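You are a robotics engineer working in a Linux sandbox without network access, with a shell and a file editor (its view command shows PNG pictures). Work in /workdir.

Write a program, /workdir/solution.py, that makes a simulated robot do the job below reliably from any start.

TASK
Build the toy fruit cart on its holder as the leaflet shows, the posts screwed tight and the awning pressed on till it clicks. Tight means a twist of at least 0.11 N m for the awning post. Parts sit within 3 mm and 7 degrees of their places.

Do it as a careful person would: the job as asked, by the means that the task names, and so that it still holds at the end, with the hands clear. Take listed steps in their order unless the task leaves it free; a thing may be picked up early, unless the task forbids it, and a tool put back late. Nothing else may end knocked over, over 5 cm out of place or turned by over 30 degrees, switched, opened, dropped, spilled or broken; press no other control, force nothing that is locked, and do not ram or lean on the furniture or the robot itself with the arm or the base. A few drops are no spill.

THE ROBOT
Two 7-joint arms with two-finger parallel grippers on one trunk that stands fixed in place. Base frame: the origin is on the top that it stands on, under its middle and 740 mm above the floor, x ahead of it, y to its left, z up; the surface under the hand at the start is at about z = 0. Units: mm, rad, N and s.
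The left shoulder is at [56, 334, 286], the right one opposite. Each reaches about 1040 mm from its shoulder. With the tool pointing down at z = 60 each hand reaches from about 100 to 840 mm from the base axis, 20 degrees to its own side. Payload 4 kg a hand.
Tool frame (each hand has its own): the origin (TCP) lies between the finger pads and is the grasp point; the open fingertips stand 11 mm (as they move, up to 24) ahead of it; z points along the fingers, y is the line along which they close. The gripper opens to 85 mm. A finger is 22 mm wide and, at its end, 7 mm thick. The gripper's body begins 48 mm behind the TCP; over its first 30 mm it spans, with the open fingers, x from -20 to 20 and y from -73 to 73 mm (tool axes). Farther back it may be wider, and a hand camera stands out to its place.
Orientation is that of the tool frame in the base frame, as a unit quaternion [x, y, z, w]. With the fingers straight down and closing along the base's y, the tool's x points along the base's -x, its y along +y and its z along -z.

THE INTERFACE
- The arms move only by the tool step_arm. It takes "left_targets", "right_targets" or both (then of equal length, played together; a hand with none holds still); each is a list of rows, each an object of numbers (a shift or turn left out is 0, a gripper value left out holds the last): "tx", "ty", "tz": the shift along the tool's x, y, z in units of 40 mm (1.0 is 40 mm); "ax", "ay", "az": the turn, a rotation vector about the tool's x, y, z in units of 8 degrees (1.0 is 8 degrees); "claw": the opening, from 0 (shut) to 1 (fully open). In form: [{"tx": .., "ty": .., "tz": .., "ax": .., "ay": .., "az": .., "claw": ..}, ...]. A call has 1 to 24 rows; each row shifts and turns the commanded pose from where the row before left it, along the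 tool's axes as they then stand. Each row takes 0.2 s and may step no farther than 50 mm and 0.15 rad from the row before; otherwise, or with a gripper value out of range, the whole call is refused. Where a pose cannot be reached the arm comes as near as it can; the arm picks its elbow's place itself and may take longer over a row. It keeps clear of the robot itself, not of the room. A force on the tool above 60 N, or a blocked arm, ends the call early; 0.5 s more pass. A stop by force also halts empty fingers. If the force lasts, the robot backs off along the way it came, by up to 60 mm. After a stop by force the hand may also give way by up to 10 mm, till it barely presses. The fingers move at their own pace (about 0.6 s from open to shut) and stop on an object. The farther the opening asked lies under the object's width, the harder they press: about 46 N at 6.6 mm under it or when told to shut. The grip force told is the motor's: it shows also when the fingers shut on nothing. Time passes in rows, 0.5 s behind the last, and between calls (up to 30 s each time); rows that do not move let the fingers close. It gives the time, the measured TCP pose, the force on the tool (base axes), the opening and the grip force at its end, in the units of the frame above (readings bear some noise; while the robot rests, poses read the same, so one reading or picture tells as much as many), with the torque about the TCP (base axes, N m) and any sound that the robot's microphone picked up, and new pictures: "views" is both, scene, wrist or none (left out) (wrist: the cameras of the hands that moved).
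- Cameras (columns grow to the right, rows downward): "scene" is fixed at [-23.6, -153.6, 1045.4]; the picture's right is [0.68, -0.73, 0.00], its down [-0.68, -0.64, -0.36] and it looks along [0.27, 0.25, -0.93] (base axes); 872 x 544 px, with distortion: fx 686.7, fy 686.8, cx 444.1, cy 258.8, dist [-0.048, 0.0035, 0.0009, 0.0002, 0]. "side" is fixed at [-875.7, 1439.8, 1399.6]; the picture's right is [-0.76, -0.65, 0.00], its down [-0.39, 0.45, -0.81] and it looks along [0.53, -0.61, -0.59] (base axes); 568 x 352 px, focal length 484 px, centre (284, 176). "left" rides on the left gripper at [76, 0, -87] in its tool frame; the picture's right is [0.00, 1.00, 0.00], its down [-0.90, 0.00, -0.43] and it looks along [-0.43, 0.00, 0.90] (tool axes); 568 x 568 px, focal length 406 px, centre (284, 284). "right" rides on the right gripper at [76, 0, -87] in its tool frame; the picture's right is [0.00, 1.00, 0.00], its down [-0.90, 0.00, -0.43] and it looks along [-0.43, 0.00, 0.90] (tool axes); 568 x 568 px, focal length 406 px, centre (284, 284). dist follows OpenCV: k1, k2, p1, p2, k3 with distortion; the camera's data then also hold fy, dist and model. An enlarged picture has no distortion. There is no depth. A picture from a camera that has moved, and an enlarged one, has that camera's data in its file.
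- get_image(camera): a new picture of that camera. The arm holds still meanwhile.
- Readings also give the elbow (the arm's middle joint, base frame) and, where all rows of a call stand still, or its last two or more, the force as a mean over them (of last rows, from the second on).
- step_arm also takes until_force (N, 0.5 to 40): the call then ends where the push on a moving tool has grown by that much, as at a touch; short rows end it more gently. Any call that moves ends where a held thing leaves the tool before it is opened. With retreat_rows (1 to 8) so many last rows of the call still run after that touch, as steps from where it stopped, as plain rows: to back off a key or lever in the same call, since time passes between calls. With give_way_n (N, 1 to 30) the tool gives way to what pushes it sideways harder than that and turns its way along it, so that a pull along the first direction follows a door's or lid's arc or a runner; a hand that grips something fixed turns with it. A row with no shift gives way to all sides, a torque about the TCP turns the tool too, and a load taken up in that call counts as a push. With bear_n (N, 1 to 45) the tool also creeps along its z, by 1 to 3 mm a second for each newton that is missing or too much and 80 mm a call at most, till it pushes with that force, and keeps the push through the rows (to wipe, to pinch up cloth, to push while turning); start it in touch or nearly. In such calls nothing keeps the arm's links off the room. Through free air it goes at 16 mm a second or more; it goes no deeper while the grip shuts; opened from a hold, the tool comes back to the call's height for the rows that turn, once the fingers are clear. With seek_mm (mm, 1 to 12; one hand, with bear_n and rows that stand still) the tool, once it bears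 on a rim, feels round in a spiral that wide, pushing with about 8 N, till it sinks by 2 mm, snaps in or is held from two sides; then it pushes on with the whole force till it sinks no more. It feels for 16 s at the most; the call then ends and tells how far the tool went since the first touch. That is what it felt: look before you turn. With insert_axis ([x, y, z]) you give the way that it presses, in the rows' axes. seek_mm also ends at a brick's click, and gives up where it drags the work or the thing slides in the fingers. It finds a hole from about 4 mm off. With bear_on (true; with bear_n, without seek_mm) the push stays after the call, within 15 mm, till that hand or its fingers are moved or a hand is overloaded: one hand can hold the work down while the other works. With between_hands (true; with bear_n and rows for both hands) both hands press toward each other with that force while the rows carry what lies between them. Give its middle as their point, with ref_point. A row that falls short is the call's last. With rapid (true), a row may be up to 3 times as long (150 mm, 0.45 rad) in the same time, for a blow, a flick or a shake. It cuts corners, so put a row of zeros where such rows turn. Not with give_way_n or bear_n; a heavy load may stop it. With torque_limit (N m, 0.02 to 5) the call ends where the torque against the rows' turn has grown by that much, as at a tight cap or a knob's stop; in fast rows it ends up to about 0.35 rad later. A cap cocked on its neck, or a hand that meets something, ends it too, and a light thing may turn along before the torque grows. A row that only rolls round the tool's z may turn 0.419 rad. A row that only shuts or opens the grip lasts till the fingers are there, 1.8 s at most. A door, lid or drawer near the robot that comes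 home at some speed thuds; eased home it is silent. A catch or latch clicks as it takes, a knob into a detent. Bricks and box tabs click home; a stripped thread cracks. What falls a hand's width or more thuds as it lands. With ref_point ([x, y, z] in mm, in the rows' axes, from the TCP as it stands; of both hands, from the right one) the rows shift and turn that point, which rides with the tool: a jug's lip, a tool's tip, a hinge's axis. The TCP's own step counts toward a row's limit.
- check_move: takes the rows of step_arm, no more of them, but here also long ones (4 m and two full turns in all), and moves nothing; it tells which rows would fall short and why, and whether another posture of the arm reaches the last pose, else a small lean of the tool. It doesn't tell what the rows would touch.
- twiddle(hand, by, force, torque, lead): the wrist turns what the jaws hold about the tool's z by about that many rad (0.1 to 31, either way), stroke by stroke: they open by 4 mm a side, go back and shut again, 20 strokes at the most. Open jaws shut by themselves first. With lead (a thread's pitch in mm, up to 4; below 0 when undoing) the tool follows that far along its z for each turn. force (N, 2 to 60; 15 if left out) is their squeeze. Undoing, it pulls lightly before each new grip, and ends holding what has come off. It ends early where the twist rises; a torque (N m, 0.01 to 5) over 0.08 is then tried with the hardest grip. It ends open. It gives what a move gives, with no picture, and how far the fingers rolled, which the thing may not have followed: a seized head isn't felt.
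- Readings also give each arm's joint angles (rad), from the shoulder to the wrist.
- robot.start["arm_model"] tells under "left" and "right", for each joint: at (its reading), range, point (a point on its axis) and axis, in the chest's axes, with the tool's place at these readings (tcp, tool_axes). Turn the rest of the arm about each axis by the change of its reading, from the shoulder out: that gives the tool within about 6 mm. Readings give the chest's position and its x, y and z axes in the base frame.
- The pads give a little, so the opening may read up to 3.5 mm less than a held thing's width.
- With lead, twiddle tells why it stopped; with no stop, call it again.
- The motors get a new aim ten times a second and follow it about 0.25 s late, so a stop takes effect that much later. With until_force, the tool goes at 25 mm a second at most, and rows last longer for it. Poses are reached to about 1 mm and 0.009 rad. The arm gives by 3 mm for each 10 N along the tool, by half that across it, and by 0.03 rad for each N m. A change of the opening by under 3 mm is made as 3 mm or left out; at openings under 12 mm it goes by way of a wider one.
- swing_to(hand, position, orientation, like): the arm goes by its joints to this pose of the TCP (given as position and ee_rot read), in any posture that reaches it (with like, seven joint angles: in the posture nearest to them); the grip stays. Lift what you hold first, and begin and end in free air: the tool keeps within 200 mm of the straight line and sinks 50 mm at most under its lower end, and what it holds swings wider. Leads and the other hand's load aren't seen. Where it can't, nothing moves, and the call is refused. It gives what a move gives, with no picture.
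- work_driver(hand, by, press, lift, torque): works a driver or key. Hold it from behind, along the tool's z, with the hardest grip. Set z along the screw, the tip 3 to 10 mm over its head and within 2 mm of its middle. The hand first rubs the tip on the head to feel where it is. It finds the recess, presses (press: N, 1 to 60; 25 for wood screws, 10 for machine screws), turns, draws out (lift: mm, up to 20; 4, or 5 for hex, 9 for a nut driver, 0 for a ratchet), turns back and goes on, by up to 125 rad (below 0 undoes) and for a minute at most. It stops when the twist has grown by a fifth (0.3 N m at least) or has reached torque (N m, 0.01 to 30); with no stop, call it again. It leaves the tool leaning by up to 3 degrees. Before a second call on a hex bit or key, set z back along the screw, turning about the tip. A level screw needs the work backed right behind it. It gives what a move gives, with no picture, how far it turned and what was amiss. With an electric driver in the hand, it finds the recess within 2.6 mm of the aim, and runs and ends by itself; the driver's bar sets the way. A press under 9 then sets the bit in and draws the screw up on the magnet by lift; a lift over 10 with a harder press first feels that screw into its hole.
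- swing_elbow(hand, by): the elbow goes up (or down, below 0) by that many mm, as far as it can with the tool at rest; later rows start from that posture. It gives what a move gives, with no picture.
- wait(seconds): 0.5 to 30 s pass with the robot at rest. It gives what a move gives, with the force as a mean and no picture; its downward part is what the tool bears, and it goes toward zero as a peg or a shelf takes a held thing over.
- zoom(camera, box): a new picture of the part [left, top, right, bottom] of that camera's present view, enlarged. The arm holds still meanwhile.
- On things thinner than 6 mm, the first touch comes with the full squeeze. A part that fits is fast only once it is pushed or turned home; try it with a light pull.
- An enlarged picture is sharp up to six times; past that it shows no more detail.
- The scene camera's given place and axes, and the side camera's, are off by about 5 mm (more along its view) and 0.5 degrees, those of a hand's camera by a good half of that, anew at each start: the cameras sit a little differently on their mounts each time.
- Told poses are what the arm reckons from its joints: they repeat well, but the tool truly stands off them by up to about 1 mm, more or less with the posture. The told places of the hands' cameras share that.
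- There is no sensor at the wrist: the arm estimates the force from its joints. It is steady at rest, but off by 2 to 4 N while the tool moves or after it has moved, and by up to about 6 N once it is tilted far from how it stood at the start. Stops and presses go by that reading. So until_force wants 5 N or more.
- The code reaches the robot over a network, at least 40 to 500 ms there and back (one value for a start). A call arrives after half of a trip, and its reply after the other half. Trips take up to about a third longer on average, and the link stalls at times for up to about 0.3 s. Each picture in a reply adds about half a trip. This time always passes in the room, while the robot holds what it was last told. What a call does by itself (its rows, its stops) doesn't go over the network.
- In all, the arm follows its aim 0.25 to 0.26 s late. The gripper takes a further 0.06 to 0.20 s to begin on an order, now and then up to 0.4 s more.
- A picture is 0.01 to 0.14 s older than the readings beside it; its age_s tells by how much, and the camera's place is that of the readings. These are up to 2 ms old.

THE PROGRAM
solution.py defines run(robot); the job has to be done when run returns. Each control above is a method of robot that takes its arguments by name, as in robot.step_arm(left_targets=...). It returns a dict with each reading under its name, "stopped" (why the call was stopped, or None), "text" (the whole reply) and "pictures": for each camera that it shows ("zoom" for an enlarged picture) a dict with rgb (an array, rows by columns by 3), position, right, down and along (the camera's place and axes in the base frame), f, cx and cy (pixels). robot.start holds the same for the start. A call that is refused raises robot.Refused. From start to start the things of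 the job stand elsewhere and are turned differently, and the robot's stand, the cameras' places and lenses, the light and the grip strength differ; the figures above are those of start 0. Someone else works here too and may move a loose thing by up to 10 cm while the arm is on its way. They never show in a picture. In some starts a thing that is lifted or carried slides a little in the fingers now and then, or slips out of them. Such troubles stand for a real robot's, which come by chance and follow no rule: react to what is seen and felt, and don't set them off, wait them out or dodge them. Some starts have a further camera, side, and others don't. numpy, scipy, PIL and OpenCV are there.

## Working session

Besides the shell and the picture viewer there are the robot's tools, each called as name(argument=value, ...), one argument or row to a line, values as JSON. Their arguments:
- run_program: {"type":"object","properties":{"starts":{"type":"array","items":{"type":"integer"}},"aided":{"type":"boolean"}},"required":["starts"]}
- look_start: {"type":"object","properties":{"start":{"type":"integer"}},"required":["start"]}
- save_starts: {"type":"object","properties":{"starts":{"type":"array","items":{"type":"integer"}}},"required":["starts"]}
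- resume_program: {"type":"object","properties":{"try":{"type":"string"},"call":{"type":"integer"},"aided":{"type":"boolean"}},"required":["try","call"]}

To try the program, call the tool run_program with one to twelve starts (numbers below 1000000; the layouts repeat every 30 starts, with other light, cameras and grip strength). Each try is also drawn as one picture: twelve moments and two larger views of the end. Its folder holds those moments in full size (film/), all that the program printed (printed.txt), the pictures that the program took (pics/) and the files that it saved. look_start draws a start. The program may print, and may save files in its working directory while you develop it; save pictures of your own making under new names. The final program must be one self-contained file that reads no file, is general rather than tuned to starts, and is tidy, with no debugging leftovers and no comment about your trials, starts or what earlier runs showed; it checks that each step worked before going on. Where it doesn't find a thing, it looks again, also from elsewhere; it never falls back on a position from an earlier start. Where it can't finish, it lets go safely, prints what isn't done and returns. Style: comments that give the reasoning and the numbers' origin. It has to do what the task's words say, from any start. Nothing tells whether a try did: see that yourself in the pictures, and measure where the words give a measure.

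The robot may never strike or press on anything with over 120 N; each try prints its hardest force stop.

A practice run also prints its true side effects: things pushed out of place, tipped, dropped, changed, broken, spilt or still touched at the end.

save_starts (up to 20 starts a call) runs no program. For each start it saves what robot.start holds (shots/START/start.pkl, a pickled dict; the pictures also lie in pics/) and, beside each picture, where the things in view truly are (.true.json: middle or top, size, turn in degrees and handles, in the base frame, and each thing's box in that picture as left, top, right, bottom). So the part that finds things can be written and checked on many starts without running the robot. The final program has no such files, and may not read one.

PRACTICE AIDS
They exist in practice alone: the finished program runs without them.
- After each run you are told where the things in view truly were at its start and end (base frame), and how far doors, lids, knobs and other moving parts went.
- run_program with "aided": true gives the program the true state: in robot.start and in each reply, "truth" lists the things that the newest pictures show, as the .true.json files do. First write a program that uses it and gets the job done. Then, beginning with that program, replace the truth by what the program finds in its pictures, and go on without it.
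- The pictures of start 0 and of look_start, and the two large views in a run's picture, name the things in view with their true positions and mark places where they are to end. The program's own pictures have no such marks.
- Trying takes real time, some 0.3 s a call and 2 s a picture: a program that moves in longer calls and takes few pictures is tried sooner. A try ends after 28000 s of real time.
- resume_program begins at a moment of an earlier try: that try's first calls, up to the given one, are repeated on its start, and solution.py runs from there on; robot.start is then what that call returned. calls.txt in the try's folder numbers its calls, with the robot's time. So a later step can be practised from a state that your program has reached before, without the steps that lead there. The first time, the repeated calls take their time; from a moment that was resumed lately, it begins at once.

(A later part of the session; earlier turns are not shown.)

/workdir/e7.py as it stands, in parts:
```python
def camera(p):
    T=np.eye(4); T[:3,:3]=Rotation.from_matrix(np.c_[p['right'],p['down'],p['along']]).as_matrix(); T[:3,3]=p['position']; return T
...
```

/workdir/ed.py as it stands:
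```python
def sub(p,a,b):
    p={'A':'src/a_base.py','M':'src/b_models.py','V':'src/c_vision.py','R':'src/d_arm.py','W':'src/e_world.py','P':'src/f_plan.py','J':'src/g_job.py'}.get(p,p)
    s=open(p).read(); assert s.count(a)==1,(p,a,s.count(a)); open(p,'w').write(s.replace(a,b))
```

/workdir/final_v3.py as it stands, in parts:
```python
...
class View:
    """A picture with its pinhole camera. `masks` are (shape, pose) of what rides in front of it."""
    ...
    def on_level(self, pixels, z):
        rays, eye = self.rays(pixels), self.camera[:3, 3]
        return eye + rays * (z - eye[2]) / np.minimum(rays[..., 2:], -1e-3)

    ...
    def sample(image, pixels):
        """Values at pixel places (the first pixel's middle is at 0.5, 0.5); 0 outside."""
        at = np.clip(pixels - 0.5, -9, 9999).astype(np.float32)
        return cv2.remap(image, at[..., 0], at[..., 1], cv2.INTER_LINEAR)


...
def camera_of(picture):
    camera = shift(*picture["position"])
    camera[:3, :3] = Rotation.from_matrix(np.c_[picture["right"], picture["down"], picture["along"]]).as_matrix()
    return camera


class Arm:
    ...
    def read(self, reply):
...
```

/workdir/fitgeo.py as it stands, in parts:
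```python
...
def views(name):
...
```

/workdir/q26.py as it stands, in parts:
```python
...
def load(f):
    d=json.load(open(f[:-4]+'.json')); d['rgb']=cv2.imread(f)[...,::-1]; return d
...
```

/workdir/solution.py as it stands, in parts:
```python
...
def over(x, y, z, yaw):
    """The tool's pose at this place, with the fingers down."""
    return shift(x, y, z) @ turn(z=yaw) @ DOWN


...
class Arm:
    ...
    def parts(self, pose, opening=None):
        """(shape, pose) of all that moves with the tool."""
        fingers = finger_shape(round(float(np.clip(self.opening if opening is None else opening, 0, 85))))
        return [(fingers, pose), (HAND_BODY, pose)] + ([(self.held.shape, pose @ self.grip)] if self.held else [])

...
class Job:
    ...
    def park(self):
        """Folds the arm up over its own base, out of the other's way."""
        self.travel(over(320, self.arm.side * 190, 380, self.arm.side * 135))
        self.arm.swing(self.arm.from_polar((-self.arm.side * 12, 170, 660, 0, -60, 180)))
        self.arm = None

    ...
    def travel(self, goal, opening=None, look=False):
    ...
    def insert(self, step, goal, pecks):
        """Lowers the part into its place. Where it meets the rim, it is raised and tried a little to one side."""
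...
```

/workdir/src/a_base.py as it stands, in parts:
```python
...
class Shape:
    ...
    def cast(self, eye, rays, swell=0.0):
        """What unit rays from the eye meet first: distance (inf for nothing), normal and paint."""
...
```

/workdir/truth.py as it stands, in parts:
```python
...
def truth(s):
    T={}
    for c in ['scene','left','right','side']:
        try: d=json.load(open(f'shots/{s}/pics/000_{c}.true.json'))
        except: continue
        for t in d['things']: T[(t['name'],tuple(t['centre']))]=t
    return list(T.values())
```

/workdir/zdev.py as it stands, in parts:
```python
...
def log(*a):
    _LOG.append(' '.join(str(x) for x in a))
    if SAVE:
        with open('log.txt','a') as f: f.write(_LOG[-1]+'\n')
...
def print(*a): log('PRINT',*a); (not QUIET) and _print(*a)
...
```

```bash
cd /workdir && sed -n 345,680p src/g_job.py; cat zdev.py; cat build.py
```

```text
        arm, thing = self.arm, self.arm.held
        self.see_load(self.travel(lifted(place, 20) @ inv(arm.grip), look=True))
        if self.lower(place) > 2:
            self.lower(place, 9)
        thing.laid_at.append(thing.middle * (1, 1, 0))
        thing.lost = not self.sight(thing, self.let_go(10))

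    def move_aside(self, thing, step=None):
        """Moves a thing to a free spot: out of the cart's way, or to where it can be held for its step.

        What has fallen over is set upright, by a quarter turn at a time. Where the hand has no room
        to lean for that, it is first laid elsewhere just as it lies."""
        places = {}

        def suits(hold, grip):
            places[hold] = self.spot_for(thing, hold.arm, grip, hold.opening, *wish)
            return places[hold] is not None

        for wish in [([turn()], step), ([turn()],)] + [(ways.get(thing.name, []),) for ways in (LYING, HEAD_DOWN)]:
            _, hold = self.planner.best_hold(thing, thing.pose, self.arm, suits)
            if hold:
                if self.take(thing, hold):
                    self.lift()
                    self.set_down(places[hold])
                return
        try:
            self.draw_out(thing)
        finally:
            thing.lost = True       # a second look may show it otherwise
            thing.laid_at.append(thing.middle * (1, 1, 0))
        raise Trouble(f"there was no room to take the {thing.name}")

    def draw_out(self, thing):
        """Slides a thing that is hemmed in along the table: the fingertips grip it better than the table does."""
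        plan = self.planner.drag(thing)
        if plan:
            arm, tool, move = plan
            self.use(arm)
            self.travel(lifted(tool, 25), 0)
            arm.line(lifted(tool, -6), 2, until_force=6)
            downward = {"bear_n": 10, "insert_axis": (-arm.aim[2, :3]).tolist()}
            arm.play([arm.aim] * 4, **downward)
            self.checked(arm.line(move @ arm.aim, 4, **downward))
            thing.pose = move @ thing.pose
            arm.rise(25, 5)

    # -- fitting

    def aim(self, step, hold):
        """Brings the part to just over its place, by a picture of both it and the cart. Returns its goal."""
        arm, thing = self.arm, self.arm.held
        spin = self.planner.goal_for(thing, hold, arm.grip, step, self.cart)
        if spin is None:
            raise Trouble(f"the {thing.name} cannot be fitted as it is held")
        clear = step.entry + step.skirt + 20       # it passes over the cart even if it slides down in the fingers
        above = lifted(self.cart @ step.place @ spin, clear)
        obstacles = self.world.obstacles(arm)
        sides = [shift(*self.cart[:3, 1] * s * step.aside) @ lifted(above, rise) @ inv(arm.grip)
                 for rise in (0, 25, 50) for s in BOTH]
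        sides.sort(key=lambda pose: (-clearance(arm.parts(pose), obstacles, 10), distance(pose, arm.pose)[0]))
        usable = (pose for pose in sides
                  if self.planner.reaches(arm, pose) and self.planner.route(arm, pose, arm.opening))
        for beside in islice(usable, 2):
            view = self.travel(beside, look=True)
            if self.see_load(view) and self.see_cart([view], step.guides):
                break
        else:
            raise Trouble(f"the {thing.name} or its place does not show as it should")
        goal = self.cart @ step.place @ spin
        self.checked(arm.line(lifted(goal, clear) @ inv(arm.grip), 12))
        reply = arm.line(lifted(goal, step.entry + 7) @ inv(arm.grip), 5, look=True, until_force=12)
        self.see_load(arm.view(self.checked(reply)))
        self.checked(arm.line(lifted(goal, step.entry + 3) @ inv(arm.grip), 3))
        return goal

    def wriggle(self, goal, height):
        """Circles while the load sinks onto a rim at this height above its goal, so that it slips over."""
        arm = self.arm
        self.checked(arm.line(lifted(goal, height + 1) @ inv(arm.grip), 3))
        spiral = [shift(*carry(turn(z=40 * k), (min(0.4 + k / 18, 1.6), 0, height - 1 - k / 14))) for k in range(36)]
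        self.checked(arm.play([step @ goal @ inv(arm.grip) for step in spiral + [shift(z=height - 4)]]))

    def went_along(self, goal, slack):
        """Has the load come down to this pose? One that catches at an end swings in the fingers before it is felt."""
        self.see_load(self.arm.view())
        off = untwist(inv(goal) @ self.arm.held.pose)
        return off[2] < slack + 1.5 and norm(off[3:5]) < 4

    def insert(self, step, goal, pecks):
        """Lowers the part into its place. Where it meets the rim, it is raised and tried a little to one side."""
        arm, slack = self.arm, FASTENED.get(step.name, 2.5)
        short = step.entry - 9 if step.name == "handle" else 0      # the handle goes over the stud first
        for count, peck in enumerate(islice(pecks, 5)):
            aim = shift(*self.cart[:3, :2] @ peck) @ goal
            if count:
                self.checked(arm.rise(max(aim[2, 3] + step.entry + 3 - arm.held.pose[2, 3], 1), 2))
            if any(peck):
                self.checked(arm.line(lifted(aim, step.entry + 3) @ inv(arm.grip), 2))
            # The force reading is noisy, so that one stop alone proves nothing.
            if any(self.lower(lifted(aim, short)) < slack for _ in range(2)):
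                break
        else:
            return False
        if short and self.went_along(lifted(aim, short - 2.5), slack):
            # Its eye has 0.5 mm of play on the square boss, and a miss would tip the cart before it is felt.
            self.wriggle(aim, 16.5)
            if not any(self.lower(aim, force) < slack for force in (6, 9)):
                return False
        return self.went_along(goal, slack)

    def screw(self, goal):
        """Turns the post down its stud until the twist has twice risen well past the task's 0.11 N m."""
        arm, thing = self.arm, self.arm.held
        (x, y), yaw, last_joint = thing.pose[:2, 3], heading(arm.pose @ DOWN), arm.last_joint
        arm.held, stops = None, 0
        arm.open_to(arm.held_width + 8)
        for _ in range(9):
            arm.unwind(over(x, y, arm.pose[2, 3], yaw), last_joint)     # the strokes drift off the axis
            if stops == 2 or arm.opening < 3:       # tight, or no longer between the fingers
                break
            reply = arm.order(self.robot.twiddle, by=9, force=15, lead=1.25, torque=0.2)
            tight = "torque asked for" in (reply["stopped"] or "")
            stops = 0 if not tight else stops + 1 if reply["fingers rolled"] < 1 else 1
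        arm.held, arm.grip = thing, inv(arm.pose) @ goal
        return stops == 2

    def press(self, home):
        """Bears down on the awning, harder and harder, until its catch is heard. Tells whether it was.

        `home` is the tool's pose when that is done. The fingers can slide 2 mm farther, down to the ridge."""
        arm, clicked = self.arm, False
        for force in (15, 22, 30, 38, 45, 45):
            reply = self.checked(arm.play([arm.aim] * 6, bear_n=force))
            clicked = any(sound in (reply.get("heard") or "") for sound in ("snap", "click"))
            if clicked:
                break
            if arm.pose[2, 3] < home[2, 3] - 5:
                self.checked(arm.rise(25, 3))
                raise Trouble("the awning gives way, so it is not on its posts")
        arm.play([arm.aim] * 6, bear_n=7)       # eases off, to just above the force reading's error
        return clicked

    def bring(self, step, hold):
        """Carries the part from where it was grasped into its place. Returns that place."""
        arm, pecks = self.arm, cycle(PECKS)
        self.lift()
        for _ in range(4):
            goal = self.aim(step, hold)
            if self.insert(step, goal, pecks):
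                return goal
            short = bottom(arm.held.shape, lifted(goal, step.entry + 8)) - bottom(arm.held.shape, arm.held.pose)
            self.checked(arm.rise(max(short, 5), 3))
        raise Trouble(f"the {step.name} does not go in")

    def fit(self, number):
        """Does one of the leaflet's steps, or something towards it."""
        step = STEPS[number]
        loose = [thing for thing in self.world.named(step.name) if not thing.on_cart]
        started = [thing for thing in loose if step.name in FASTENED and self.in_place(thing, step, step.entry - 5)]
        (_, hold), thing = min([(self.direct_hold(thing, thing.pose, step, self.arm), thing)
                                for thing in started or [thing for thing in loose if self.in_the_way(thing)] or loose],
                               key=lambda option: option[0][0])
        # With the hand leaning far, the camera sees the cart too flatly: a part is rather taken anew elsewhere.
        if hold is None or abs(hold.lean) > 32 and not thing.laid_at:
            return self.move_aside(thing, step)
        if not self.take(thing, hold):
            return
        goal = self.place_of(thing, step) if started else self.bring(step, hold)
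        fast = step.name not in FASTENED or (self.screw(goal) if step.name == "post" else self.press(hold.tool(goal)))
        seated = self.sits_right(thing, step, [self.let_go(RELEASE)])
        # A second look decides about a part that does not show well from here.
        if not (fast and (seated or self.sits_right(thing, step, self.look_at_cart()))):
            thing.lost = True
            raise Trouble(f"the {thing.name} is not home")
        thing.step = number

    # -- the whole

    def in_the_way(self, thing):
        """Is it a loose part that lies where the cart is to stand?"""
        return (thing.name in GRIPS and not thing.on_cart
                and clearance([(thing.shape, thing.pose)], [(CART_ZONE, self.cart)]) < 4)

    def steps_to_do(self):
        return sorted(set(range(len(STEPS))) - {thing.step for thing in self.world.things})

    def look_at_cart(self):
        """Measures the cart in pictures from both its sides, and returns them."""
        fitted = [thing for thing in self.world.things if thing.on_cart]
        top = max([thing.top for thing in fitted] + [60])
        poses = (self.cart @ turn(z=90 * s) @ shift(-0.45 * top - 35, 0, top + 60) @ DOWN for s in BOTH)
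        views = [self.travel(pose, 85, look=True) for pose in poses if self.can_look_from(pose)]
        # The sign is judged by the awning: so high up, half a degree of error at the chassis makes over 1 mm.
        names = {thing.name for thing in fitted}
        self.see_cart(views, tuple(sorted(names & {"awning"} or names & {"chassis", "deck"} or {"holder"})))
        return views

    def inspect(self):
        """Checks the parts that only lie on the cart and are not yet shut in, and returns the pictures.

        What has shifted counts as loose."""
        fitted = [thing for thing in self.world.things if thing.on_cart]
        shut = max((thing.step + (thing.name in FASTENED) for thing in fitted if thing.name in (*LIDS, *FASTENED)),
                   default=0)
        free = [thing for thing in fitted if thing.step >= shut]
        views = self.look_at_cart() if free else []
        for thing in free:
            if views and not self.sits_right(thing, STEPS[thing.step], views):
                thing.step, thing.lost = None, True
        self.find_lost()
        return views

    def true_up(self, views):
        """Pushes a wheel set or the handle back into line, if one is adrift. Tells whether it did.

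        Screwing shakes them about within their play, which adds to that of the chassis on the holder's pins.
        They are brought midway between the middle lines of holder and chassis."""
        holder = self.world.named("holder")[0]
        base = measure(holder.shape, holder.pose, views, self.world.seen(holder), FIXED, (3, 2, 1))
        if base.share < CROWDED or not self.see_cart(views, ("chassis", "deck")):
            return False
        for thing in self.world.things:
            if thing.name in PLAY and thing.nudges < 2:
                fit = measure(thing.shape, thing.pose, views, self.world.seen(thing), ON_CART, (4, 2, 1))
                offs = [carry(inv(frame) @ fit.pose, thing.shape.middle)[1] for frame in (base.pose, self.cart)]
                if fit.share > CROWDED and max(np.abs(offs)) > ADRIFT:
                    thing.pose, thing.nudges = fit.pose, thing.nudges + 1
                    if self.nudge(thing, -np.mean(offs) * self.cart[:3, 1]):
                        return True
        return False

    def nudge(self, thing, move):
        """Pushes a part across the cart with the shut fingers, the hand leaning back. Tells whether it had room."""
        spot, half_width, lever = PLAY[thing.name]
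        way = unit(move)
        side = shift(*carry(thing.pose, spot) - half_width * way) @ turn(z=math.degrees(math.atan2(way[1], way[0])))
        for arm, lean, flip in product(sorted(self.arms, key=lambda arm: arm is not self.arm), (24, 32, 40), (0, 180)):
            touch = side @ turn(y=-lean) @ shift(-11) @ turn(z=flip) @ DOWN @ shift(z=-tip_reach(0))
            start, end = shift(*-25 * way) @ touch, shift(*lever * move) @ touch
            obstacles = self.world.obstacles(arm, thing)
            if all(self.planner.room(arm, pose, 0, obstacles, (0,)) > 5 for pose in (start, end)):
                self.use(arm)
                arm.open_to(0)
                self.travel(start)
                self.checked(arm.line(shift(*-6 * way) @ touch, 4, until_force=10))
                arm.line(end, 1.5, until_force=8)
                self.checked(arm.line(start, 6))
                return True
        return False

    def find_lost(self):
        for thing in self.world.things:
            if thing.lost:
                self.find_again(thing)
                for number in self.steps_to_do():
                    if STEPS[number].name == thing.name not in FASTENED and self.in_place(thing, STEPS[number]):
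                        thing.step = number

    def put_down(self):
        """Frees the hand."""
        arm, thing = self.arm, self.arm.held
        if thing:
            attitudes = [turn()] + LYING.get(thing.name, []) + HEAD_DOWN.get(thing.name, [])
            place = self.spot_for(thing, arm, arm.grip, arm.opening + 10, attitudes)
            if place is None:
                raise Trouble(f"there is no room to put the {thing.name} down")
            self.set_down(place)

    def advance(self):
        """Does the next thing that needs doing. Tells whether the cart is complete."""
        self.put_down()
        self.find_lost()
        to_do = self.steps_to_do()
        if self.unsure or not to_do or STEPS[to_do[0]].name in LIDS and to_do != self.inspected:
            views = self.inspect()
            self.unsure, self.inspected, to_do = False, to_do, self.steps_to_do()
            if views and all(post.on_cart for post in self.world.named("post")) and self.true_up(views):
                self.unsure = True
                return False
            if not to_do:
                return True
        thing = next(filter(self.in_the_way, self.world.things), None)
        if thing and (thing.name != STEPS[to_do[0]].name or to_do[0] == 0):
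            self.move_aside(thing)
        else:
            self.fit(to_do[0])
        return False

    def work(self):
        troubles = 0
        for _ in range(ROUNDS):
            try:
                if self.advance():
                    return
            except (Trouble, self.robot.Refused) as trouble:
                print("Trouble:", trouble)
                troubles, self.unsure = troubles + 1, True
                if troubles == PATIENCE:
                    break
        raise Trouble("too much went wrong")

    def build(self):
        self.survey()
        for arm in reversed(self.arms):
            self.use(arm)
            self.calibrate()
        self.work()

    def stand_back(self):
        """Puts down what the hand holds, if need be right where it is, and takes the hand away."""
        arm = self.arm

        def give_up_load():
            if arm.held:
                arm.line(lifted(arm.pose, 25 - arm.pose[2, 3]), 5, until_force=6)
                self.let_go(10)

        for action in (self.put_down, give_up_load, self.park) if arm else ():
            try:
                action()
            except (Trouble, self.robot.Refused) as trouble:
                print("Trouble:", trouble)


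def run(robot):
    job = Job(robot)
    try:
        job.build()
        print("The cart is built.")
    except (Trouble, robot.Refused) as trouble:
        print(f"Stopped, as {trouble}. Not fitted:", ", ".join(STEPS[number].name for number in job.steps_to_do()))
    job.stand_back()
# ======== development harness
import pickle as _pk, time as _time, traceback as _tb, os as _os
np.set_printoptions(precision=2, suppress=True, linewidth=200)
_LOG=[]; _REC=[]; _TR=[]
def log(*a):
    _LOG.append(' '.join(str(x) for x in a))
    if SAVE:
        with open('log.txt','a') as f: f.write(_LOG[-1]+'\n')
def _fmt(T): return f"[{T[0,3]:.1f} {T[1,3]:.1f} {T[2,3]:.1f} y{heading(T):.1f} t{angle_between(T[:3,2],(0,0,np.sign(T[2,2]) or 1)):.1f}]"
class _Robot:
    def __init__(s,robot,replay=None):
        s.r=robot; s.replay=list(replay[1:]) if replay else []; s.start=replay[0][2] if replay else robot.start; s.Refused=robot.Refused
        _REC.append(('start',{},{**s.start,'pictures':{}})); s.t=_time.process_time()
    def __getattr__(s,name):
        def call(**k):
            cpu=_time.process_time()-s.t
            if s.replay:
                n,_,r=s.replay.pop(0)
                if n!=name: raise RuntimeError(f'replay mismatch at {len(_REC)}: {n} vs {name}')
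            elif _ARMED and name=='step_arm' and len(rows:=k.get('left_targets') or k.get('right_targets'))>=6:
                _ARMED.clear(); j=int(_RNG.integers(1,len(rows)-2)); rows=[dict(x) for x in rows[:j+2]]; w=_JOB[0].arm.held_width
                rows[j]['claw']=min(1.0,(w+14)/85); rows+=[{'claw':0.0}]
                r=dict(s.r.step_arm(**{_JOB[0].arm.name+'_targets':rows},views='none')); r['stopped']='INJECTED: the held thing left the tool'
            else: r=getattr(s.r,name)(**k)
            _REC.append((name,k,{**r,'pictures':{c:{a:b for a,b in p.items() if a!='rgb'} for c,p in (r.get('pictures') or {}).items()}}))
            h='left' if 'left_targets' in k else 'right' if 'right_targets' in k else k.get('hand') or k.get('camera')
            o={a:b for a,b in k.items() if not a.endswith('targets') and a not in('hand','position','orientation','like') and b!='none'}
            txt=f"#{len(_REC)-1} {name} {h} n{len(k.get(str(h)+'_targets',[]))} {o or ''}"
            if f'{h}_position' in r:
                T=shift(*r[h+'_position']); T[:3,:3]=Rotation.from_quat(r[h+'_ee_rot']).as_matrix()
                extra=[l for l in r['text'].split('\n') if l.strip() and not l.startswith(('left_','right_','chest','clock','truth','head pan','left joints','right joints'))]
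                txt+=f" t={r['clock']:.0f} {_fmt(T@inv(DOWN))} w{r[h+'_gripper_width']} F{np.array(r[h+'_contact_force'])} M{np.array(r[h+'_ft_torque'])} {(r['stopped'] or '').split(';')[0].replace('the force on the tool changed by as much as was asked','TOUCH')} {' | '.join(e for e in extra if not r['stopped'] or r['stopped'][:40] not in e)[:400]}"
            log(txt+(f' cpu{cpu:.0f}' if cpu>1.5 else ''))
            s.t=_time.process_time()
            return r
        return call
_measure=measure; _FITS=[]
def measure(shape,pose,views,others,sigma,reaches,axes=None):
    f=_measure(shape,pose,views,others,sigma,reaches,axes)
    import sys
    who=sys._getframe(1).f_code.co_name
    if who not in('look_for','calibrate') and not(who=='<listcomp>' and sys._getframe(2).f_code.co_name=='calibrate'):
        n=[k for k,v in SHAPES.items() if v is shape]; A=shift(*carry(pose,shape.middle)) if axes is None else axes
        log(f"   {who} {n[0] if n else 'guide'} {_fmt(f.pose)} d{untwist(inv(A)@f.pose@inv(pose)@A)} share {f.share:.2f} score {f.score:.2f} fit{len(_FITS)}")
        _FITS.append(None if SAVE else (shape,f.pose,views,others) if KEEP is None or len(_FITS) in KEEP else None)
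    return f
def _wrap(cls,name):
    f=getattr(cls,name)
    def g(self,*a,**k):
        d=[x.name+(_fmt(x.pose) if isinstance(x,Thing) else '') if hasattr(x,'name') else f'{x.arm.name} lean{x.lean} pitch{x.pitch:.0f} flip{x.flip} {x.grip[:4]} o{x.opening}' if isinstance(x,Hold) else x if isinstance(x,int) else '' for x in a]
        log(f"== {name}",*d)
        try: return f(self,*a,**k)
        except Trouble as e:
            if not getattr(e,'told',0): log('!! TROUBLE',e); e.told=1
            if 'cannot be found' in str(e): raise RuntimeError('dev stop')
            if e.told==1:
                e.told=2; _TR.append(str(e))
                if _TR[-3:]==[str(e)]*3 and 'slipped' not in str(e): raise RuntimeError('dev stop, thrice the same')
            raise
    setattr(cls,name,g)
_stock=World.take_stock
def _take_stock(self,views):
    m=_stock(self,views); log('stock',self.low,self.high,' '.join(t.name+_fmt(t.pose) for t in self.things),'missing',m); return m
World.take_stock=_take_stock
_run=run; _print=print
def print(*a): log('PRINT',*a); (not QUIET) and _print(*a)
QUIET=True; KEEP=None; REPLAY=None; SAVE=True; SNAP=None; _SNAPS={}
def _snap(job):
    w=job.world
    return dict(clock=max(r[2].get('clock',0) for r in _REC[-3:]),things=[(t.name,t.pose.copy(),{k:v for k,v in t.__dict__.items() if k not in('name','pose','shape','failures')}) for t in w.things],low=w.low,high=w.high,cart=job.cart.copy(),arm=job.arm and job.arm.name,corr=[a.correction for a in job.arms],aims=[a.aim for a in job.arms])
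def _restore(job,d):
    w=job.world
    for n,p,e in d['things']: t=Thing(n,p); t.__dict__.update(e); w.things.append(t)
    w.fence(d['low'],d['high']); job.cart=d['cart']
    for a,c in zip(job.arms,d['corr']):
        a.correction=c
        if a.name==d['arm']: job.arm=a
_fit=Job.fit
def _fit2(self,step,*a):
    _SNAPS[len(_REC)-1+(SNAP[1] if SNAP else 0)]=dict(_snap(self),step=step); return _fit(self,step,*a)
Job.fit=_fit2
DROP=(); SEED=0; _ARMED=[]; _DONE=set(); _JOB=[]; _RNG=None
_aim=Job.aim
def _aim2(self,step,hold):
    global _RNG
    n=[i for i,x in enumerate(STEPS) if x is step][0]
    if _RNG is None: _RNG=np.random.default_rng(SEED+int(abs(self.cart[0,3])*1000)%1000)
    if n in DROP and n not in _DONE: _DONE.add(n); _ARMED.append(1); _JOB[:]=[self]
    return _aim(self,step,hold)
Job.aim=_aim2
#EXPERIMENT
for _n in ('take','move_aside','set_down','aim','insert','screw','press','fit','find_again','find_near','wriggle','draw_out','nudge','calibrate','put_down_x','inspect','stand_back'):
    if hasattr(Job,_n): _wrap(Job,_n)
def run(robot):
    replay=None
    if REPLAY:
        import sys; sys.path.insert(0,'/workdir'); import recs; replay=recs.rec(*REPLAY)
    global SNAP
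    st=replay[0][2] if replay else robot.start
    if st['clock']>0 and not SNAP:
        import glob
        best=(1e9,None)
        for p in sorted(glob.glob('/workdir/runs/*/snaps.pkl'))[::-1]:
            if p<'/workdir/runs/026': break
            for n,d in _pk.load(open(p,'rb')).items():
                e=sum(norm(a[:3,3]-st[h+'_position']) for a,h in zip(d['aims'],('left','right')))+(abs(d['clock']-st['clock'])/30 if 'clock' in d else 0.3)
                if e<best[0]: best=(e,(p.split('/')[-2],n))
        SNAP=best[1]; log('SNAP',best)
    try:
        if SNAP:
            d=_pk.load(open(f'/workdir/runs/{SNAP[0]}/snaps.pkl','rb'))[SNAP[1]]
            pass
            job=Job(_Robot(robot,replay)); _restore(job,d)
            job.work(); job.stand_back()
        else: _run(_Robot(robot,replay))
    except Exception as e:
        log(repr(e) if isinstance(e,Trouble) else _tb.format_exc()); _print('EXC',repr(e))
    finally:
        if SAVE:
            open('log.txt','w').write('\n'.join(_LOG)+'\n'); _pk.dump(_REC,open('rec.pkl','wb')); _pk.dump(_SNAPS,open('snaps.pkl','wb'))
import sys,glob
src='\n\n\n'.join(open(p).read().strip('\n') for p in sorted(glob.glob('/workdir/src/*.py')))+'\n'
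if sys.argv[1:]!=['final']:
    src+='\n\n'+open('/workdir/zdev.py').read().replace('#EXPERIMENT','\n'.join(open(a).read() if a.endswith('.py') else a for a in sys.argv[1:]))
open('/workdir/solution.py','w').write(src)
```

```bash
cd /workdir && cat q26.py; cat js.py; cat recs.py; cat truth.py; cat x_survey.py; ls runs | tail -30 | tr '\n' ' '; ls runs/061_start367/pics | head -30 | tr '\n' ' '; cat runs/061_start367/pics/004*.json; ls shots/1000 shots/1000/pics; df -h /workdir | tail -1
```

```text
import os; os.environ['OMP_NUM_THREADS']='1'
exec(open('/workdir/final_v3.py').read())
import glob,json,pickle
from multiprocessing import Pool
def load(f):
    d=json.load(open(f[:-4]+'.json')); d['rgb']=cv2.imread(f)[...,::-1]; return d
def chroma(f):
    p=load(f); v=View(p,camera_of(p)); px=v.sample(v.rgb,v.grid)+1
    ahead=np.all(np.abs(v.on_level(v.grid,0)-(300,0,0))<(300,450,1),axis=-1)&(px.mean(-1)>45)&(px.max(-1)<250)
    return np.log(px[ahead][:,[0,2]]/px[ahead][:,1:2]),px[ahead].mean(-1),v.table
def peak(c):
    h,xs,ys=np.histogram2d(c[:,0],c[:,1],bins=100,range=[[-1,1],[-1,1]]); h=cv2.GaussianBlur(h,(0,0),1.2); i,j=np.unravel_index(h.argmax(),h.shape); m=np.array([xs[i],ys[j]])+0.01
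    for _ in range(3): m=np.median(c[norm(c-m,axis=1)<0.07],0)
    return m
def one(d):
    out={}
    for cam in('left','right','scene'):
        fs=sorted(glob.glob(f'{d}/pics/*_{cam}.png'))
        fs=fs[1:6] if cam!='scene' else fs[:2]
        if not fs: continue
        cs=[chroma(f) for f in fs]; m=peak(np.vstack([c[0] for c in cs]))
        per=[peak(c[0]) if len(c[0])>100 else m*np.nan for c in cs]
        out[cam]=(m,np.array(per),np.array([np.log(c[2][[0,2]]/c[2][1]) for c in cs]),[np.median(c[1][norm(c[0]-m,axis=1)<0.08]) for c in cs])
    return d,out
if __name__=='__main__':
    best={}
    for d in sorted(glob.glob('runs/0[3-6]*_start*')):
        if glob.glob(d+'/pics/027_scene.png'): best[int(d.split('start')[1])]=d
    with Pool(4) as p: R=p.map(one,list(best.values()))
    pickle.dump(R,open('casts.pkl','wb')); print(len(R))
# a job restored from a snapshot, with the current code, no robot
import os; os.environ['OMP_NUM_THREADS']='1'; os.environ['OPENBLAS_NUM_THREADS']='1'
import pickle,numpy as np,time
exec(compile(open('/workdir/solution.py').read(),'/workdir/solution.py','exec'))
SAVE=False; print=_print
def job_from(run,n):
    R=pickle.load(open(f'/workdir/runs/{run}/rec.pkl','rb'))
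    class Rb: start=R[0][2]; Refused=KeyError
    job=Job(Rb); d=pickle.load(open(f'/workdir/runs/{run}/snaps.pkl','rb'))[n]; _restore(job,d)
    for a,p in zip(job.arms,d['aims']): a.aim=a.pose=p
    return job
import pickle,glob,cv2,os
def rec(run,n=10**6):
    d=f'/workdir/runs/{run}'; R=pickle.load(open(d+'/rec.pkl','rb'))
    L=[(i,c,p) for i,(_,k,r) in enumerate(R) if i for c,p in (r.get('pictures') or {}).items()]
    fs=sorted(glob.glob(d+'/pics/*.png'),key=lambda f:int(os.path.basename(f).split('_')[0]))[-len(L):]
    for (i,c,p),f in zip(L,fs):
        if 'rgb' not in p and i<=n:
            assert f.endswith(c+'.png'),(f,c,i); p['rgb']=cv2.imread(f)[...,::-1].copy()
    return R[:n+1]
import json
def truth(s):
    T={}
    for c in ['scene','left','right','side']:
        try: d=json.load(open(f'shots/{s}/pics/000_{c}.true.json'))
        except: continue
        for t in d['things']: T[(t['name'],tuple(t['centre']))]=t
    return list(T.values())
def _b(self):
    self.survey()
Job.build=_b
058_start342 058_start346 059_start342 060_start341 060_start346 060_start347 060_start348 060_start349 060_start350 060_start351 060_start352 060_start353 060_start354 060_start355 060_start356 061_start357 061_start358 061_start359 061_start360 061_start361 061_start362 061_start363 061_start364 061_start365 061_start366 061_start367 061_start368 062_start357 062_start367 062_start368 000_left.json 000_left.png 000_right.json 000_right.png 000_scene.json 000_scene.png 000_side.json 000_side.png 004_right.json 004_right.png 005_right.json 005_right.png 007_right.json 007_right.png 008_right.json 008_right.png 010_right.json 010_right.png 017_left.json 017_left.png 018_left.json 018_left.png 020_left.json 020_left.png 021_left.json 021_left.png 023_left.json 023_left.png 027_scene.json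 027_scene.png {"position": [213.5, -198.8, 465.2], "right": [0.0021, 1.0, 0.0058], "down": [0.9023, -0.0044, 0.4313], "along": [0.4313, 0.0044, -0.9023], "f": 405.7, "cx": 284.0, "cy": 284.0, "age_s": 0.106}shots/1000:
pics
start.pkl

shots/1000/pics:
000_left.json
000_left.png
000_left.true.json
000_right.json
000_right.png
000_right.true.json
000_scene.json
000_scene.png
000_scene.true.json
000_side.json
000_side.png
000_side.true.json
/dev/vda        252G   14G   69G  17% /
```

```bash
cd /workdir && cat > q27.py <<'E'
import pickle,numpy as np
np.set_printoptions(precision=2,suppress=True,linewidth=200)
R=pickle.load(open('casts.pkl','rb'))
rows=[(d.split('start')[1],c,*o[c][0],np.nanmax(np.abs(o[c][1]-o[c][0])),np.nanmin(o[c][3]),np.nanmax(o[c][3])) for d,o in R for c in o]
A=np.array([r[2:] for r in rows])
print(len(rows)); print('mean',A.mean(0),'sd',A.std(0)); 
for q in (0,1,5,50,95,99,100): print(q,np.nanpercentile(A,q,axis=0))
dev=np.hypot(A[:,0]-0.19,A[:,1]+0.21)
for i in np.argsort(-dev)[:16]: print(rows[i][:2],A[i])
E
python3 q27.py; python3 - <<'E'
import cv2,numpy as np
ims=[cv2.imread('/workdir/runs/061_start367/pics/027_scene.png'),cv2.imread('/workdir/runs/061_start368/pics/027_scene.png')]
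a=np.hstack([cv2.resize(i,(654,408)) for i in ims])
b=np.hstack([cv2.resize(cv2.imread(f'/workdir/runs/{r}/pics/{n}.png'),(327,327)) for r,n in (('061_start367','004_right'),('061_start367','017_left'),('061_start368','004_right'),('061_start368','017_left'))]) if True else None
cv2.imwrite('/workdir/v/cast.png',np.vstack([a,b]))
E
```

```text
180
mean [  0.19  -0.21   0.01 104.76 115.69] sd [ 0.04  0.03  0.02 10.33 14.17]
0 [ 0.06 -0.41  0.   83.46 86.01]
1 [ 0.1  -0.28  0.   85.17 90.11]
5 [ 0.14 -0.26  0.   89.34 96.22]
50 [  0.19  -0.21   0.01 104.83 114.  ]
95 [  0.23  -0.16   0.04 121.6  140.05]
99 [  0.27  -0.14   0.15 132.99 153.4 ]
100 [  0.53  -0.13   0.16 147.25 167.14]
('367', 'scene') [  0.53  -0.41   0.   105.94 109.54]
('353', 'scene') [  0.31  -0.31   0.   106.06 107.16]
('368', 'left') [  0.06  -0.13   0.02  97.42 105.08]
('366', 'left') [  0.1   -0.14   0.01 106.27 119.46]
('338', 'right') [  0.1   -0.14   0.01 112.88 118.97]
('338', 'scene') [ 0.11 -0.16  0.   98.   99.48]
('352', 'right') [  0.26  -0.27   0.01 110.31 125.29]
('351', 'left') [  0.12  -0.16   0.02 100.79 108.81]
('332', 'right') [  0.24  -0.28   0.01 110.02 123.71]
('346', 'scene') [  0.26  -0.25   0.   108.82 111.14]
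('320', 'scene') [  0.22  -0.28   0.    99.07 101.22]
('334', 'scene') [ 0.23 -0.27  0.   92.19 95.58]
('350', 'scene') [  0.13  -0.16   0.   107.53 111.49]
('322', 'right') [  0.13  -0.17   0.01 124.98 151.11]
('331', 'right') [  0.24  -0.26   0.02 101.76 127.72]
('361', 'left') [  0.15  -0.16   0.01  94.52 110.86][ WARN:0@0.056] global loadsave.cpp:275 findDecoder imread_('/workdir/runs/061_start368/pics/004_right.png'): can't open/read file: check file path/integrity
Traceback (most recent call last):
  File "<stdin>", line 4, in <module>
cv2.error: OpenCV(4.12.0) /io/opencv/modules/imgproc/src/resize.cpp:4208: error: (-215:Assertion failed) !ssize.empty() in function 'resize'
```

```bash
cd /workdir && python3 - <<'E'
import cv2,numpy as np,glob
def g(r,c,k): return cv2.imread(sorted(glob.glob(f'/workdir/runs/{r}/pics/*_{c}.png'))[k])
ims=[g('061_start367','scene',1),g('061_start368','scene',1)]
a=np.hstack([cv2.resize(i,(654,408)) for i in ims])
b=np.hstack([cv2.resize(g(r,c,1),(327,327)) for r in ('061_start367','061_start368') for c in('right','left')])
cv2.imwrite('/workdir/v/cast.png',np.vstack([a,b]))
E
```

```text
(no output)
```

View /workdir/v/cast.png

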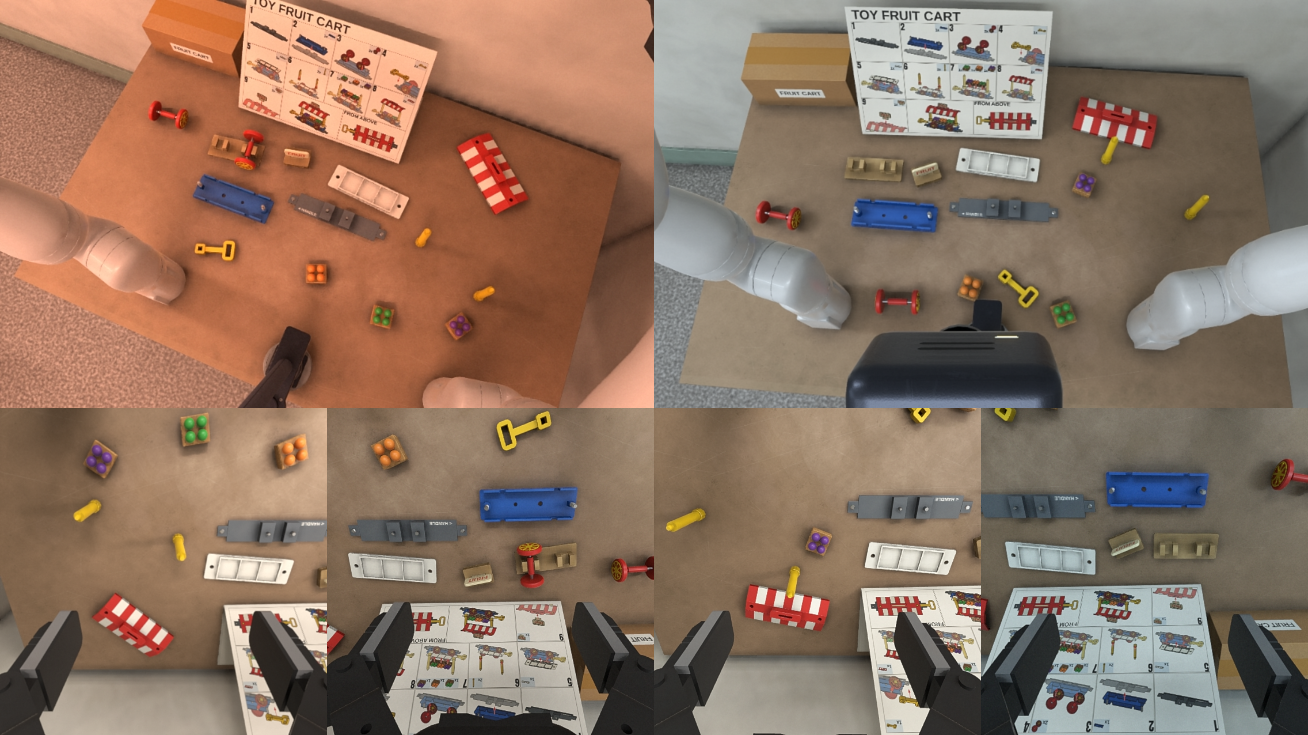

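```bash
cd /workdir && cp -r src src_v3 && cat > q28.py <<'E'
# which region makes the table most dominant? 
import os; os.environ['OMP_NUM_THREADS']='1'
exec(open('/workdir/final_v3.py').read())
import glob,json,pickle
from multiprocessing import Pool
def load(f):
    d=json.load(open(f[:-4]+'.json')); d['rgb']=cv2.imread(f)[...,::-1]; return d
def one(d):
    out={}
    for cam in('left','right','scene'):
        fs=sorted(glob.glob(f'{d}/pics/*_{cam}.png'))
        fs=fs[1:6] if cam!='scene' else fs[1:2]
        P=[];X=[]
        for f in fs:
            p=load(f); v=View(p,camera_of(p)); P.append((v.sample(v.rgb,v.grid)+1).reshape(-1,3)[::3]); X.append(v.on_level(v.grid,0).reshape(-1,3)[::3])
        out[cam]=(np.vstack(P).astype(np.float32),np.vstack(X).astype(np.float32))
    return d,out
if __name__=='__main__':
    best={}
    for d in sorted(glob.glob('runs/0[3-6]*_start*')):
        if glob.glob(d+'/pics/027_scene.png'): best[int(d.split('start')[1])]=d
    with Pool(2) as p: R=p.map(one,list(best.values()))
    pickle.dump(R,open('/tmp/px.pkl','wb')); print(len(R))
E
timeout 500 python3 q28.py; cat > q29.py <<'E'
import pickle,numpy as np
from numpy.linalg import norm
np.set_printoptions(precision=2,suppress=True,linewidth=200)
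R=pickle.load(open('/tmp/px.pkl','rb')); C=dict(pickle.load(open('casts.pkl','rb')))
for name,c,h in (('old',(300,0,0),(350,520,1)),('near',(250,0,0),(150,420,1)),('mid',(280,0,0),(200,450,1))):
  for cam in('left','right','scene'):
    S=[];E=[];E2=[]
    for d,o in R:
        if d not in C: continue
        P,X=o[cam]; P=P[np.all(np.abs(X-c)<h,1)]
        H=np.log(P[:,::2]/P[:,1:2]); m=C[d][cam][0]
        S.append((norm(H-m,axis=1)<0.07).mean()); g=np.median(H,0); E.append(norm(g-m))
        for w in(0.15,0.1,0.07): g=np.median(H[norm(H-g,axis=1)<w],0)
        E2.append(norm(g-m))
    print(name,cam,'share',np.percentile(S,(0,5,50)),'median err',np.percentile(E,(50,95,100)),'refined',np.percentile(E2,(50,95,100)))
E
python3 q29.py
```

```text
60
old left share [0.49 0.5  0.64] median err [0.01 0.03 0.05] refined [0. 0. 0.]
old right share [0.58 0.6  0.66] median err [0.02 0.02 0.03] refined [0.   0.01 0.01]
old scene share [0.54 0.57 0.68] median err [0.01 0.03 0.03] refined [0. 0. 0.]
near left share [0.67 0.67 0.77] median err [0.01 0.01 0.02] refined [0.01 0.01 0.01]
near right share [0.6  0.62 0.71] median err [0.03 0.04 0.04] refined [0.02 0.03 0.04]
near scene share [0.58 0.66 0.8 ] median err [0.01 0.02 0.03] refined [0.01 0.01 0.02]
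mid left share [0.61 0.62 0.73] median err [0.01 0.01 0.02] refined [0. 0. 0.]
mid right share [0.61 0.62 0.72] median err [0.02 0.03 0.03] refined [0.01 0.01 0.02]
mid scene share [0.59 0.64 0.77] median err [0.01 0.02 0.02] refined [0.   0.01 0.01]
```

```bash
cd /workdir && cat ed.py && python3 - <<'E'
from ed import sub
sub('V','''class View:
    """A picture with its pinhole camera. `masks` are (shape, pose) of what rides in front of it."""

    def __init__(self, picture, camera, masks=()):
''','''def hue_of(rgb):
    """ln(red / green) and ln(blue / green) of each pixel."""
    return np.log(rgb[:, ::2] / rgb[:, 1:2])


class View:
    """A picture with its pinhole camera.

    `masks` are (shape, pose) of what rides in front of it, and `hue` is the table's as this camera shows it."""

    def __init__(self, picture, camera, masks=(), hue=None):
''')
sub('V','''        self.camera, self.masks, self.beside = camera, list(masks), {}
        self.table = self.table_colour()

    def table_colour(self):
        """The table is the one large brown thing before the robot, and serves as the white card."""
        pixels = self.sample(self.rgb, self.grid) + 1
        red, blue = pixels[..., 0] / pixels[..., 1], pixels[..., 2] / pixels[..., 1]
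        ahead = np.all(np.abs(self.on_level(self.grid, 0) - (300, 0, 0)) < (350, 520, 1), axis=-1)
        brown = ahead & (red > 1.1) & (red < 1.4) & (blue > 0.68) & (blue < 0.9)
        return np.median(pixels[brown], 0) if brown.mean() > 0.03 else np.array([140.0, 117.0, 96.0])
''','''        self.camera, self.masks, self.hue, self.beside = camera, list(masks), hue, {}

    def ahead(self):
        """The colours that show where the table lies before the robot."""
        over_table = np.all(np.abs(self.on_level(self.grid, 0) - (300, 0, 0)) < (350, 520, 1), axis=-1)
        return self.sample(self.rgb, self.grid)[over_table] + 1

    @cached_property
    def table(self):
        """The table's colour, which serves as the white card. Where too little of it shows, it is of middling grey."""
        pixels = self.ahead()
        brown = pixels[np.all(np.abs(hue_of(pixels) - self.hue) < 0.12, axis=1)]
        return np.median(brown, 0) if len(brown) > 1000 else 117 * np.exp(np.insert(self.hue, 1, 0))
''')
sub('V','''def cast_all(things, eye, rays, swell=0.0):''','''def balance(views):
    """Finds the table's hue in one camera's wide views, and returns it: each camera has a colour cast of its own.

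    The table fills over half of what lies ahead, so that the median is near its hue."""
    hues = hue_of(np.vstack([view.ahead() for view in views]))
    hue = np.median(hues[norm(hues - np.median(hues, 0), axis=1) < 0.1], 0)
    for view in views:
        view.hue = hue
    return hue


def cast_all(things, eye, rays, swell=0.0):''')
sub('R','''        self.held = None                # the thing in the fingers
''','''        self.hue = None                 # the table's, as the camera shows it
        self.held = None                # the thing in the fingers
''')
sub('R','''self.parts(self.pose)[:1])''','''self.parts(self.pose)[:1], self.hue)''')
sub('J','''            for x, y, yaw in ((290, 200, 0), (420, 300, 40), (330, 200, 90), (330, 170, 180), (380, 270, 270)):
                views.append(self.travel(over(x, arm.side * y, 380, arm.side * yaw), look=True))
            self.park()
        picture = self.robot.get_image(camera="scene")["pictures"]["scene"]
        views.append(View(picture, camera_of(picture)))
''','''            for x, y, yaw in ((290, 200, 0), (420, 300, 40), (330, 200, 90), (330, 170, 180), (380, 270, 270)):
                views.append(self.travel(over(x, arm.side * y, 380, arm.side * yaw), look=True))
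            arm.hue = balance(views[-5:])
            self.park()
        picture = self.robot.get_image(camera="scene")["pictures"]["scene"]
        views.append(View(picture, camera_of(picture)))
        balance(views[-1:])
''')
E
python3 - <<'E'
import re
s=open('/workdir/zdev.py').read()
s=s.replace("corr=[a.correction for a in job.arms],","corr=[a.correction for a in job.arms],hues=[a.hue for a in job.arms],")
s=s.replace("""    for a,c in zip(job.arms,d['corr']):
        a.correction=c
""","""    for a,c,h in zip(job.arms,d['corr'],d.get('hues',[np.array([.19,-.21])]*2)):
        a.correction=c; a.hue=h
""")
s=s.replace("""            _REC.append((name,k,{**r,'pictures'""","""            if CAST and r.get('pictures'):
                r=dict(r); r['pictures']={c:{**p,'rgb':_cast(c,p['rgb'])} for c,p in r['pictures'].items()}
            _REC.append((name,k,{**r,'pictures'""")
s=s.replace("DROP=(); SEED=0;","""CAST=None
def _cast(c,rgb): return np.clip(np.asarray(rgb)*np.array(CAST.get(c,(1,1,1))),0,255).astype(np.uint8)
DROP=(); SEED=0;""")
open('/workdir/zdev.py','w').write(s)
E
python3 build.py; grep -n "table_colour\|\.table\b" solution.py; ls q2[0-5].py; head -c 1500 q25.py; grep -l take_stock *.py
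```

```text
def sub(p,a,b):
    p={'A':'src/a_base.py','M':'src/b_models.py','V':'src/c_vision.py','R':'src/d_arm.py','W':'src/e_world.py','P':'src/f_plan.py','J':'src/g_job.py'}.get(p,p)
    s=open(p).read(); assert s.count(a)==1,(p,a,s.count(a)); open(p,'w').write(s.replace(a,b))
438:        relative = (rgb / self.table).astype(np.float32)
q20.py
q21.py
q22.py
q23.py
q24.py
q25.py
exec(open('js.py').read())
import sys,recs
A=[]
for run in sys.argv[1:]:
    R=recs.rec(run); S=pickle.load(open(f'runs/{run}/snaps.pkl','rb')); ns=[n for n in S if S[n]['step']==10]
    if not ns: continue
    n=min(ns); job=job_from(run,n); vs=[]
    for i in [i for i in range(n+1) if R[i][2].get('pictures')][-2:]:
        (c,p),=R[i][2]['pictures'].items(); arm=job.arms[c=='right']; arm.read(R[i][2]); vs.append(View(p,camera_of(p)@arm.correction,arm.parts(arm.pose)[:1]))
    holder=job.world.named('holder')[0]; base=_measure(holder.shape,holder.pose,vs,job.world.seen(holder),FIXED,(3,2,1)); job.see_cart(vs,('chassis','deck'))
    tx=round((holder.pose[0,3]+5)/50)*50-5
    row=f"{run[-3:]} holder {base.share:.2f}/{base.count} [{base.pose[0,3]:.1f} {base.pose[1,3]:.1f} {heading(base.pose):.1f}] c{(inv(base.pose)@job.cart)[1,3]:+.1f}/{heading(inv(base.pose)@job.cart):+.1f}"; a=[base.pose[0,3]-tx,heading(base.pose)+90,(inv(base.pose)@job.cart)[1,3]]
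    for t in sorted([t for t in job.world.things if t.name in PLAY],key=lambda t:t.step):
        f=_measure(t.shape,t.pose,vs,job.world.seen(t),ON_CART,(4,2,1)); o=[carry(inv(fr)@f.pose,t.shape.middle)[1] for fr in (base.pose,job.cart)]; a+=o
        row+=f" {t.name[0]} "+'/'.join(f"{x:+.1f}" for x in o)+f"({f.share:.2f})"
    print(row); A.append(a)
print(np.mean(A,0),np.std(A,0))
final_v1.py
final_v2.py
final_v3.py
q2.py
q3.py
s2.py
solution.py
t5.py
zdev.py
```

```bash
cd /workdir && ls runs/061_start367; python3 - <<'E'
from truth import truth
for t in truth(7): print(t['name'],t['centre'],t.get('size'),t.get('turn'), [k for k in t if k not in('name','centre','size','turn')])
E
grep -h '^stock' runs/062_start367/log.txt | head -1 | cut -c1-900; cat runs/061_start367/pics/027_scene.json; sed -n 1,30p runs/061_start367/calls.txt | cut -c1-120 | head -8
```

```text
calls.txt
film
film.png
pics
printed.txt
solution.py
cart chassis [292.0, 271.0, 21.0] [186.0, 58.0, 41.0] None ['yaw', 'tilt', 'foot_top_z', 'box']
wheel set [422.0, 505.0, 25.0] [49.0, 82.0, 49.0] None ['yaw', 'tilt', 'foot_top_z', 'box']
wheel set [412.0, 282.0, 26.0] [49.0, 82.0, 49.0] None ['yaw', 'tilt', 'foot_top_z', 'box']
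pull handle [167.0, 255.0, 8.0] [88.0, 43.0, 16.0] None ['yaw', 'tilt', 'foot_top_z', 'box']
cart deck [430.0, -15.0, 5.0] [186.0, 58.0, 10.0] None ['yaw', 'tilt', 'foot_top_z', 'box']
purple fruit punnet [215.0, -308.0, 15.0] [40.0, 44.0, 30.0] None ['yaw', 'tilt', 'foot_top_z', 'box']
orange fruit punnet [203.0, 22.0, 15.0] [40.0, 44.0, 30.0] None ['yaw', 'tilt', 'foot_top_z', 'box']
green fruit punnet [171.0, -146.0, 15.0] [40.0, 44.0, 30.0] None ['yaw', 'tilt', 'foot_top_z', 'box']
fruit sign [444.0, 172.0, 25.0] [58.0, 5.0, 42.0] None ['yaw', 'tilt', 'foot_top_z', 'box']
awning post [361.0, -169.0, 55.0] [22.0, 22.0, 110.0] None ['yaw', 'tilt', 'foot_top_z', 'box']
awning post [295.0, -330.0, 55.0] [22.0, 22.0, 110.0] None ['yaw', 'tilt', 'foot_top_z', 'box']
striped awning [586.0, -271.0, 18.0] [186.0, 90.0, 35.0] None ['yaw', 'tilt', 'foot_top_z', 'box']
taped carton [650.0, 520.0, 55.0] [240.0, 130.0, 110.0] None ['yaw', 'tilt', 'foot_top_z', 'box']
wheel rest [407.0, 318.0, 15.0] [130.0, 54.0, 30.0] None ['yaw', 'tilt', 'foot_top_z', 'box']
sign rest [444.0, 172.0, 7.0] [60.0, 44.0, 14.0] None ['yaw', 'tilt', 'foot_top_z', 'box']
leaflet [614.0, 155.0, 133.0] [420.0, 193.0, 265.0] None ['yaw', 'tilt', 'foot_top_z', 'box']
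stock [-200. -620.] [1090.  960.] leaflet[1001.6 266.7 0.0 y-63.5 t0.0] awning[587.0 -269.0 0.0 y46.7 t0.0] chassis[290.4 272.2 -0.0 y91.6 t0.0] wheels[413.5 280.3 24.9 y98.9 t0.0] wheels[419.7 504.2 24.9 y4.1 t0.0] post[293.3 -328.8 0.0 y-19.0 t0.0] post[362.8 -167.1 0.0 y3.7 t0.0] handle[154.7 287.8 -0.0 y109.4 t0.0] purple[212.8 -305.8 -0.0 y140.6 t0.0] orange[202.5 24.4 -0.0 y22.0 t0.0] green[171.2 -143.6 -0.0 y7.8 t0.0] deck[430.8 -14.9 -0.0 y85.5 t0.0] holder[346.2 30.1 -0.0 y90.0 t0.0] sign[444.7 171.2 4.0 y102.7 t0.0] carton[645.9 518.0 -0.0 y91.4 t0.0] wheel rest[408.1 318.7 -0.0 y98.8 t0.0] sign rest[444.6 171.0 -0.0 y102.8 t0.0] missing []
{"position": [32.6, -89.9, 1195.9], "right": [0.3721, -0.9282, 0.0], "down": [-0.8837, -0.3542, -0.3059], "along": [0.2839, 0.1138, -0.9521], "f": 707.7, "cx": 444.1, "cy": 258.8, "fy": 707.8, "dist": [-0.048, 0.0035, 0.0009, 0.0002, 0], "model": "radial", "age_s": 0.096}1 1.6 s step_arm
2 6.5 s swing_to
3 10.3 s step_arm
4 13.1 s step_arm
5 15.9 s step_arm
6 20.0 s step_arm
7 24.1 s step_arm
8 29.2 s step_arm
```

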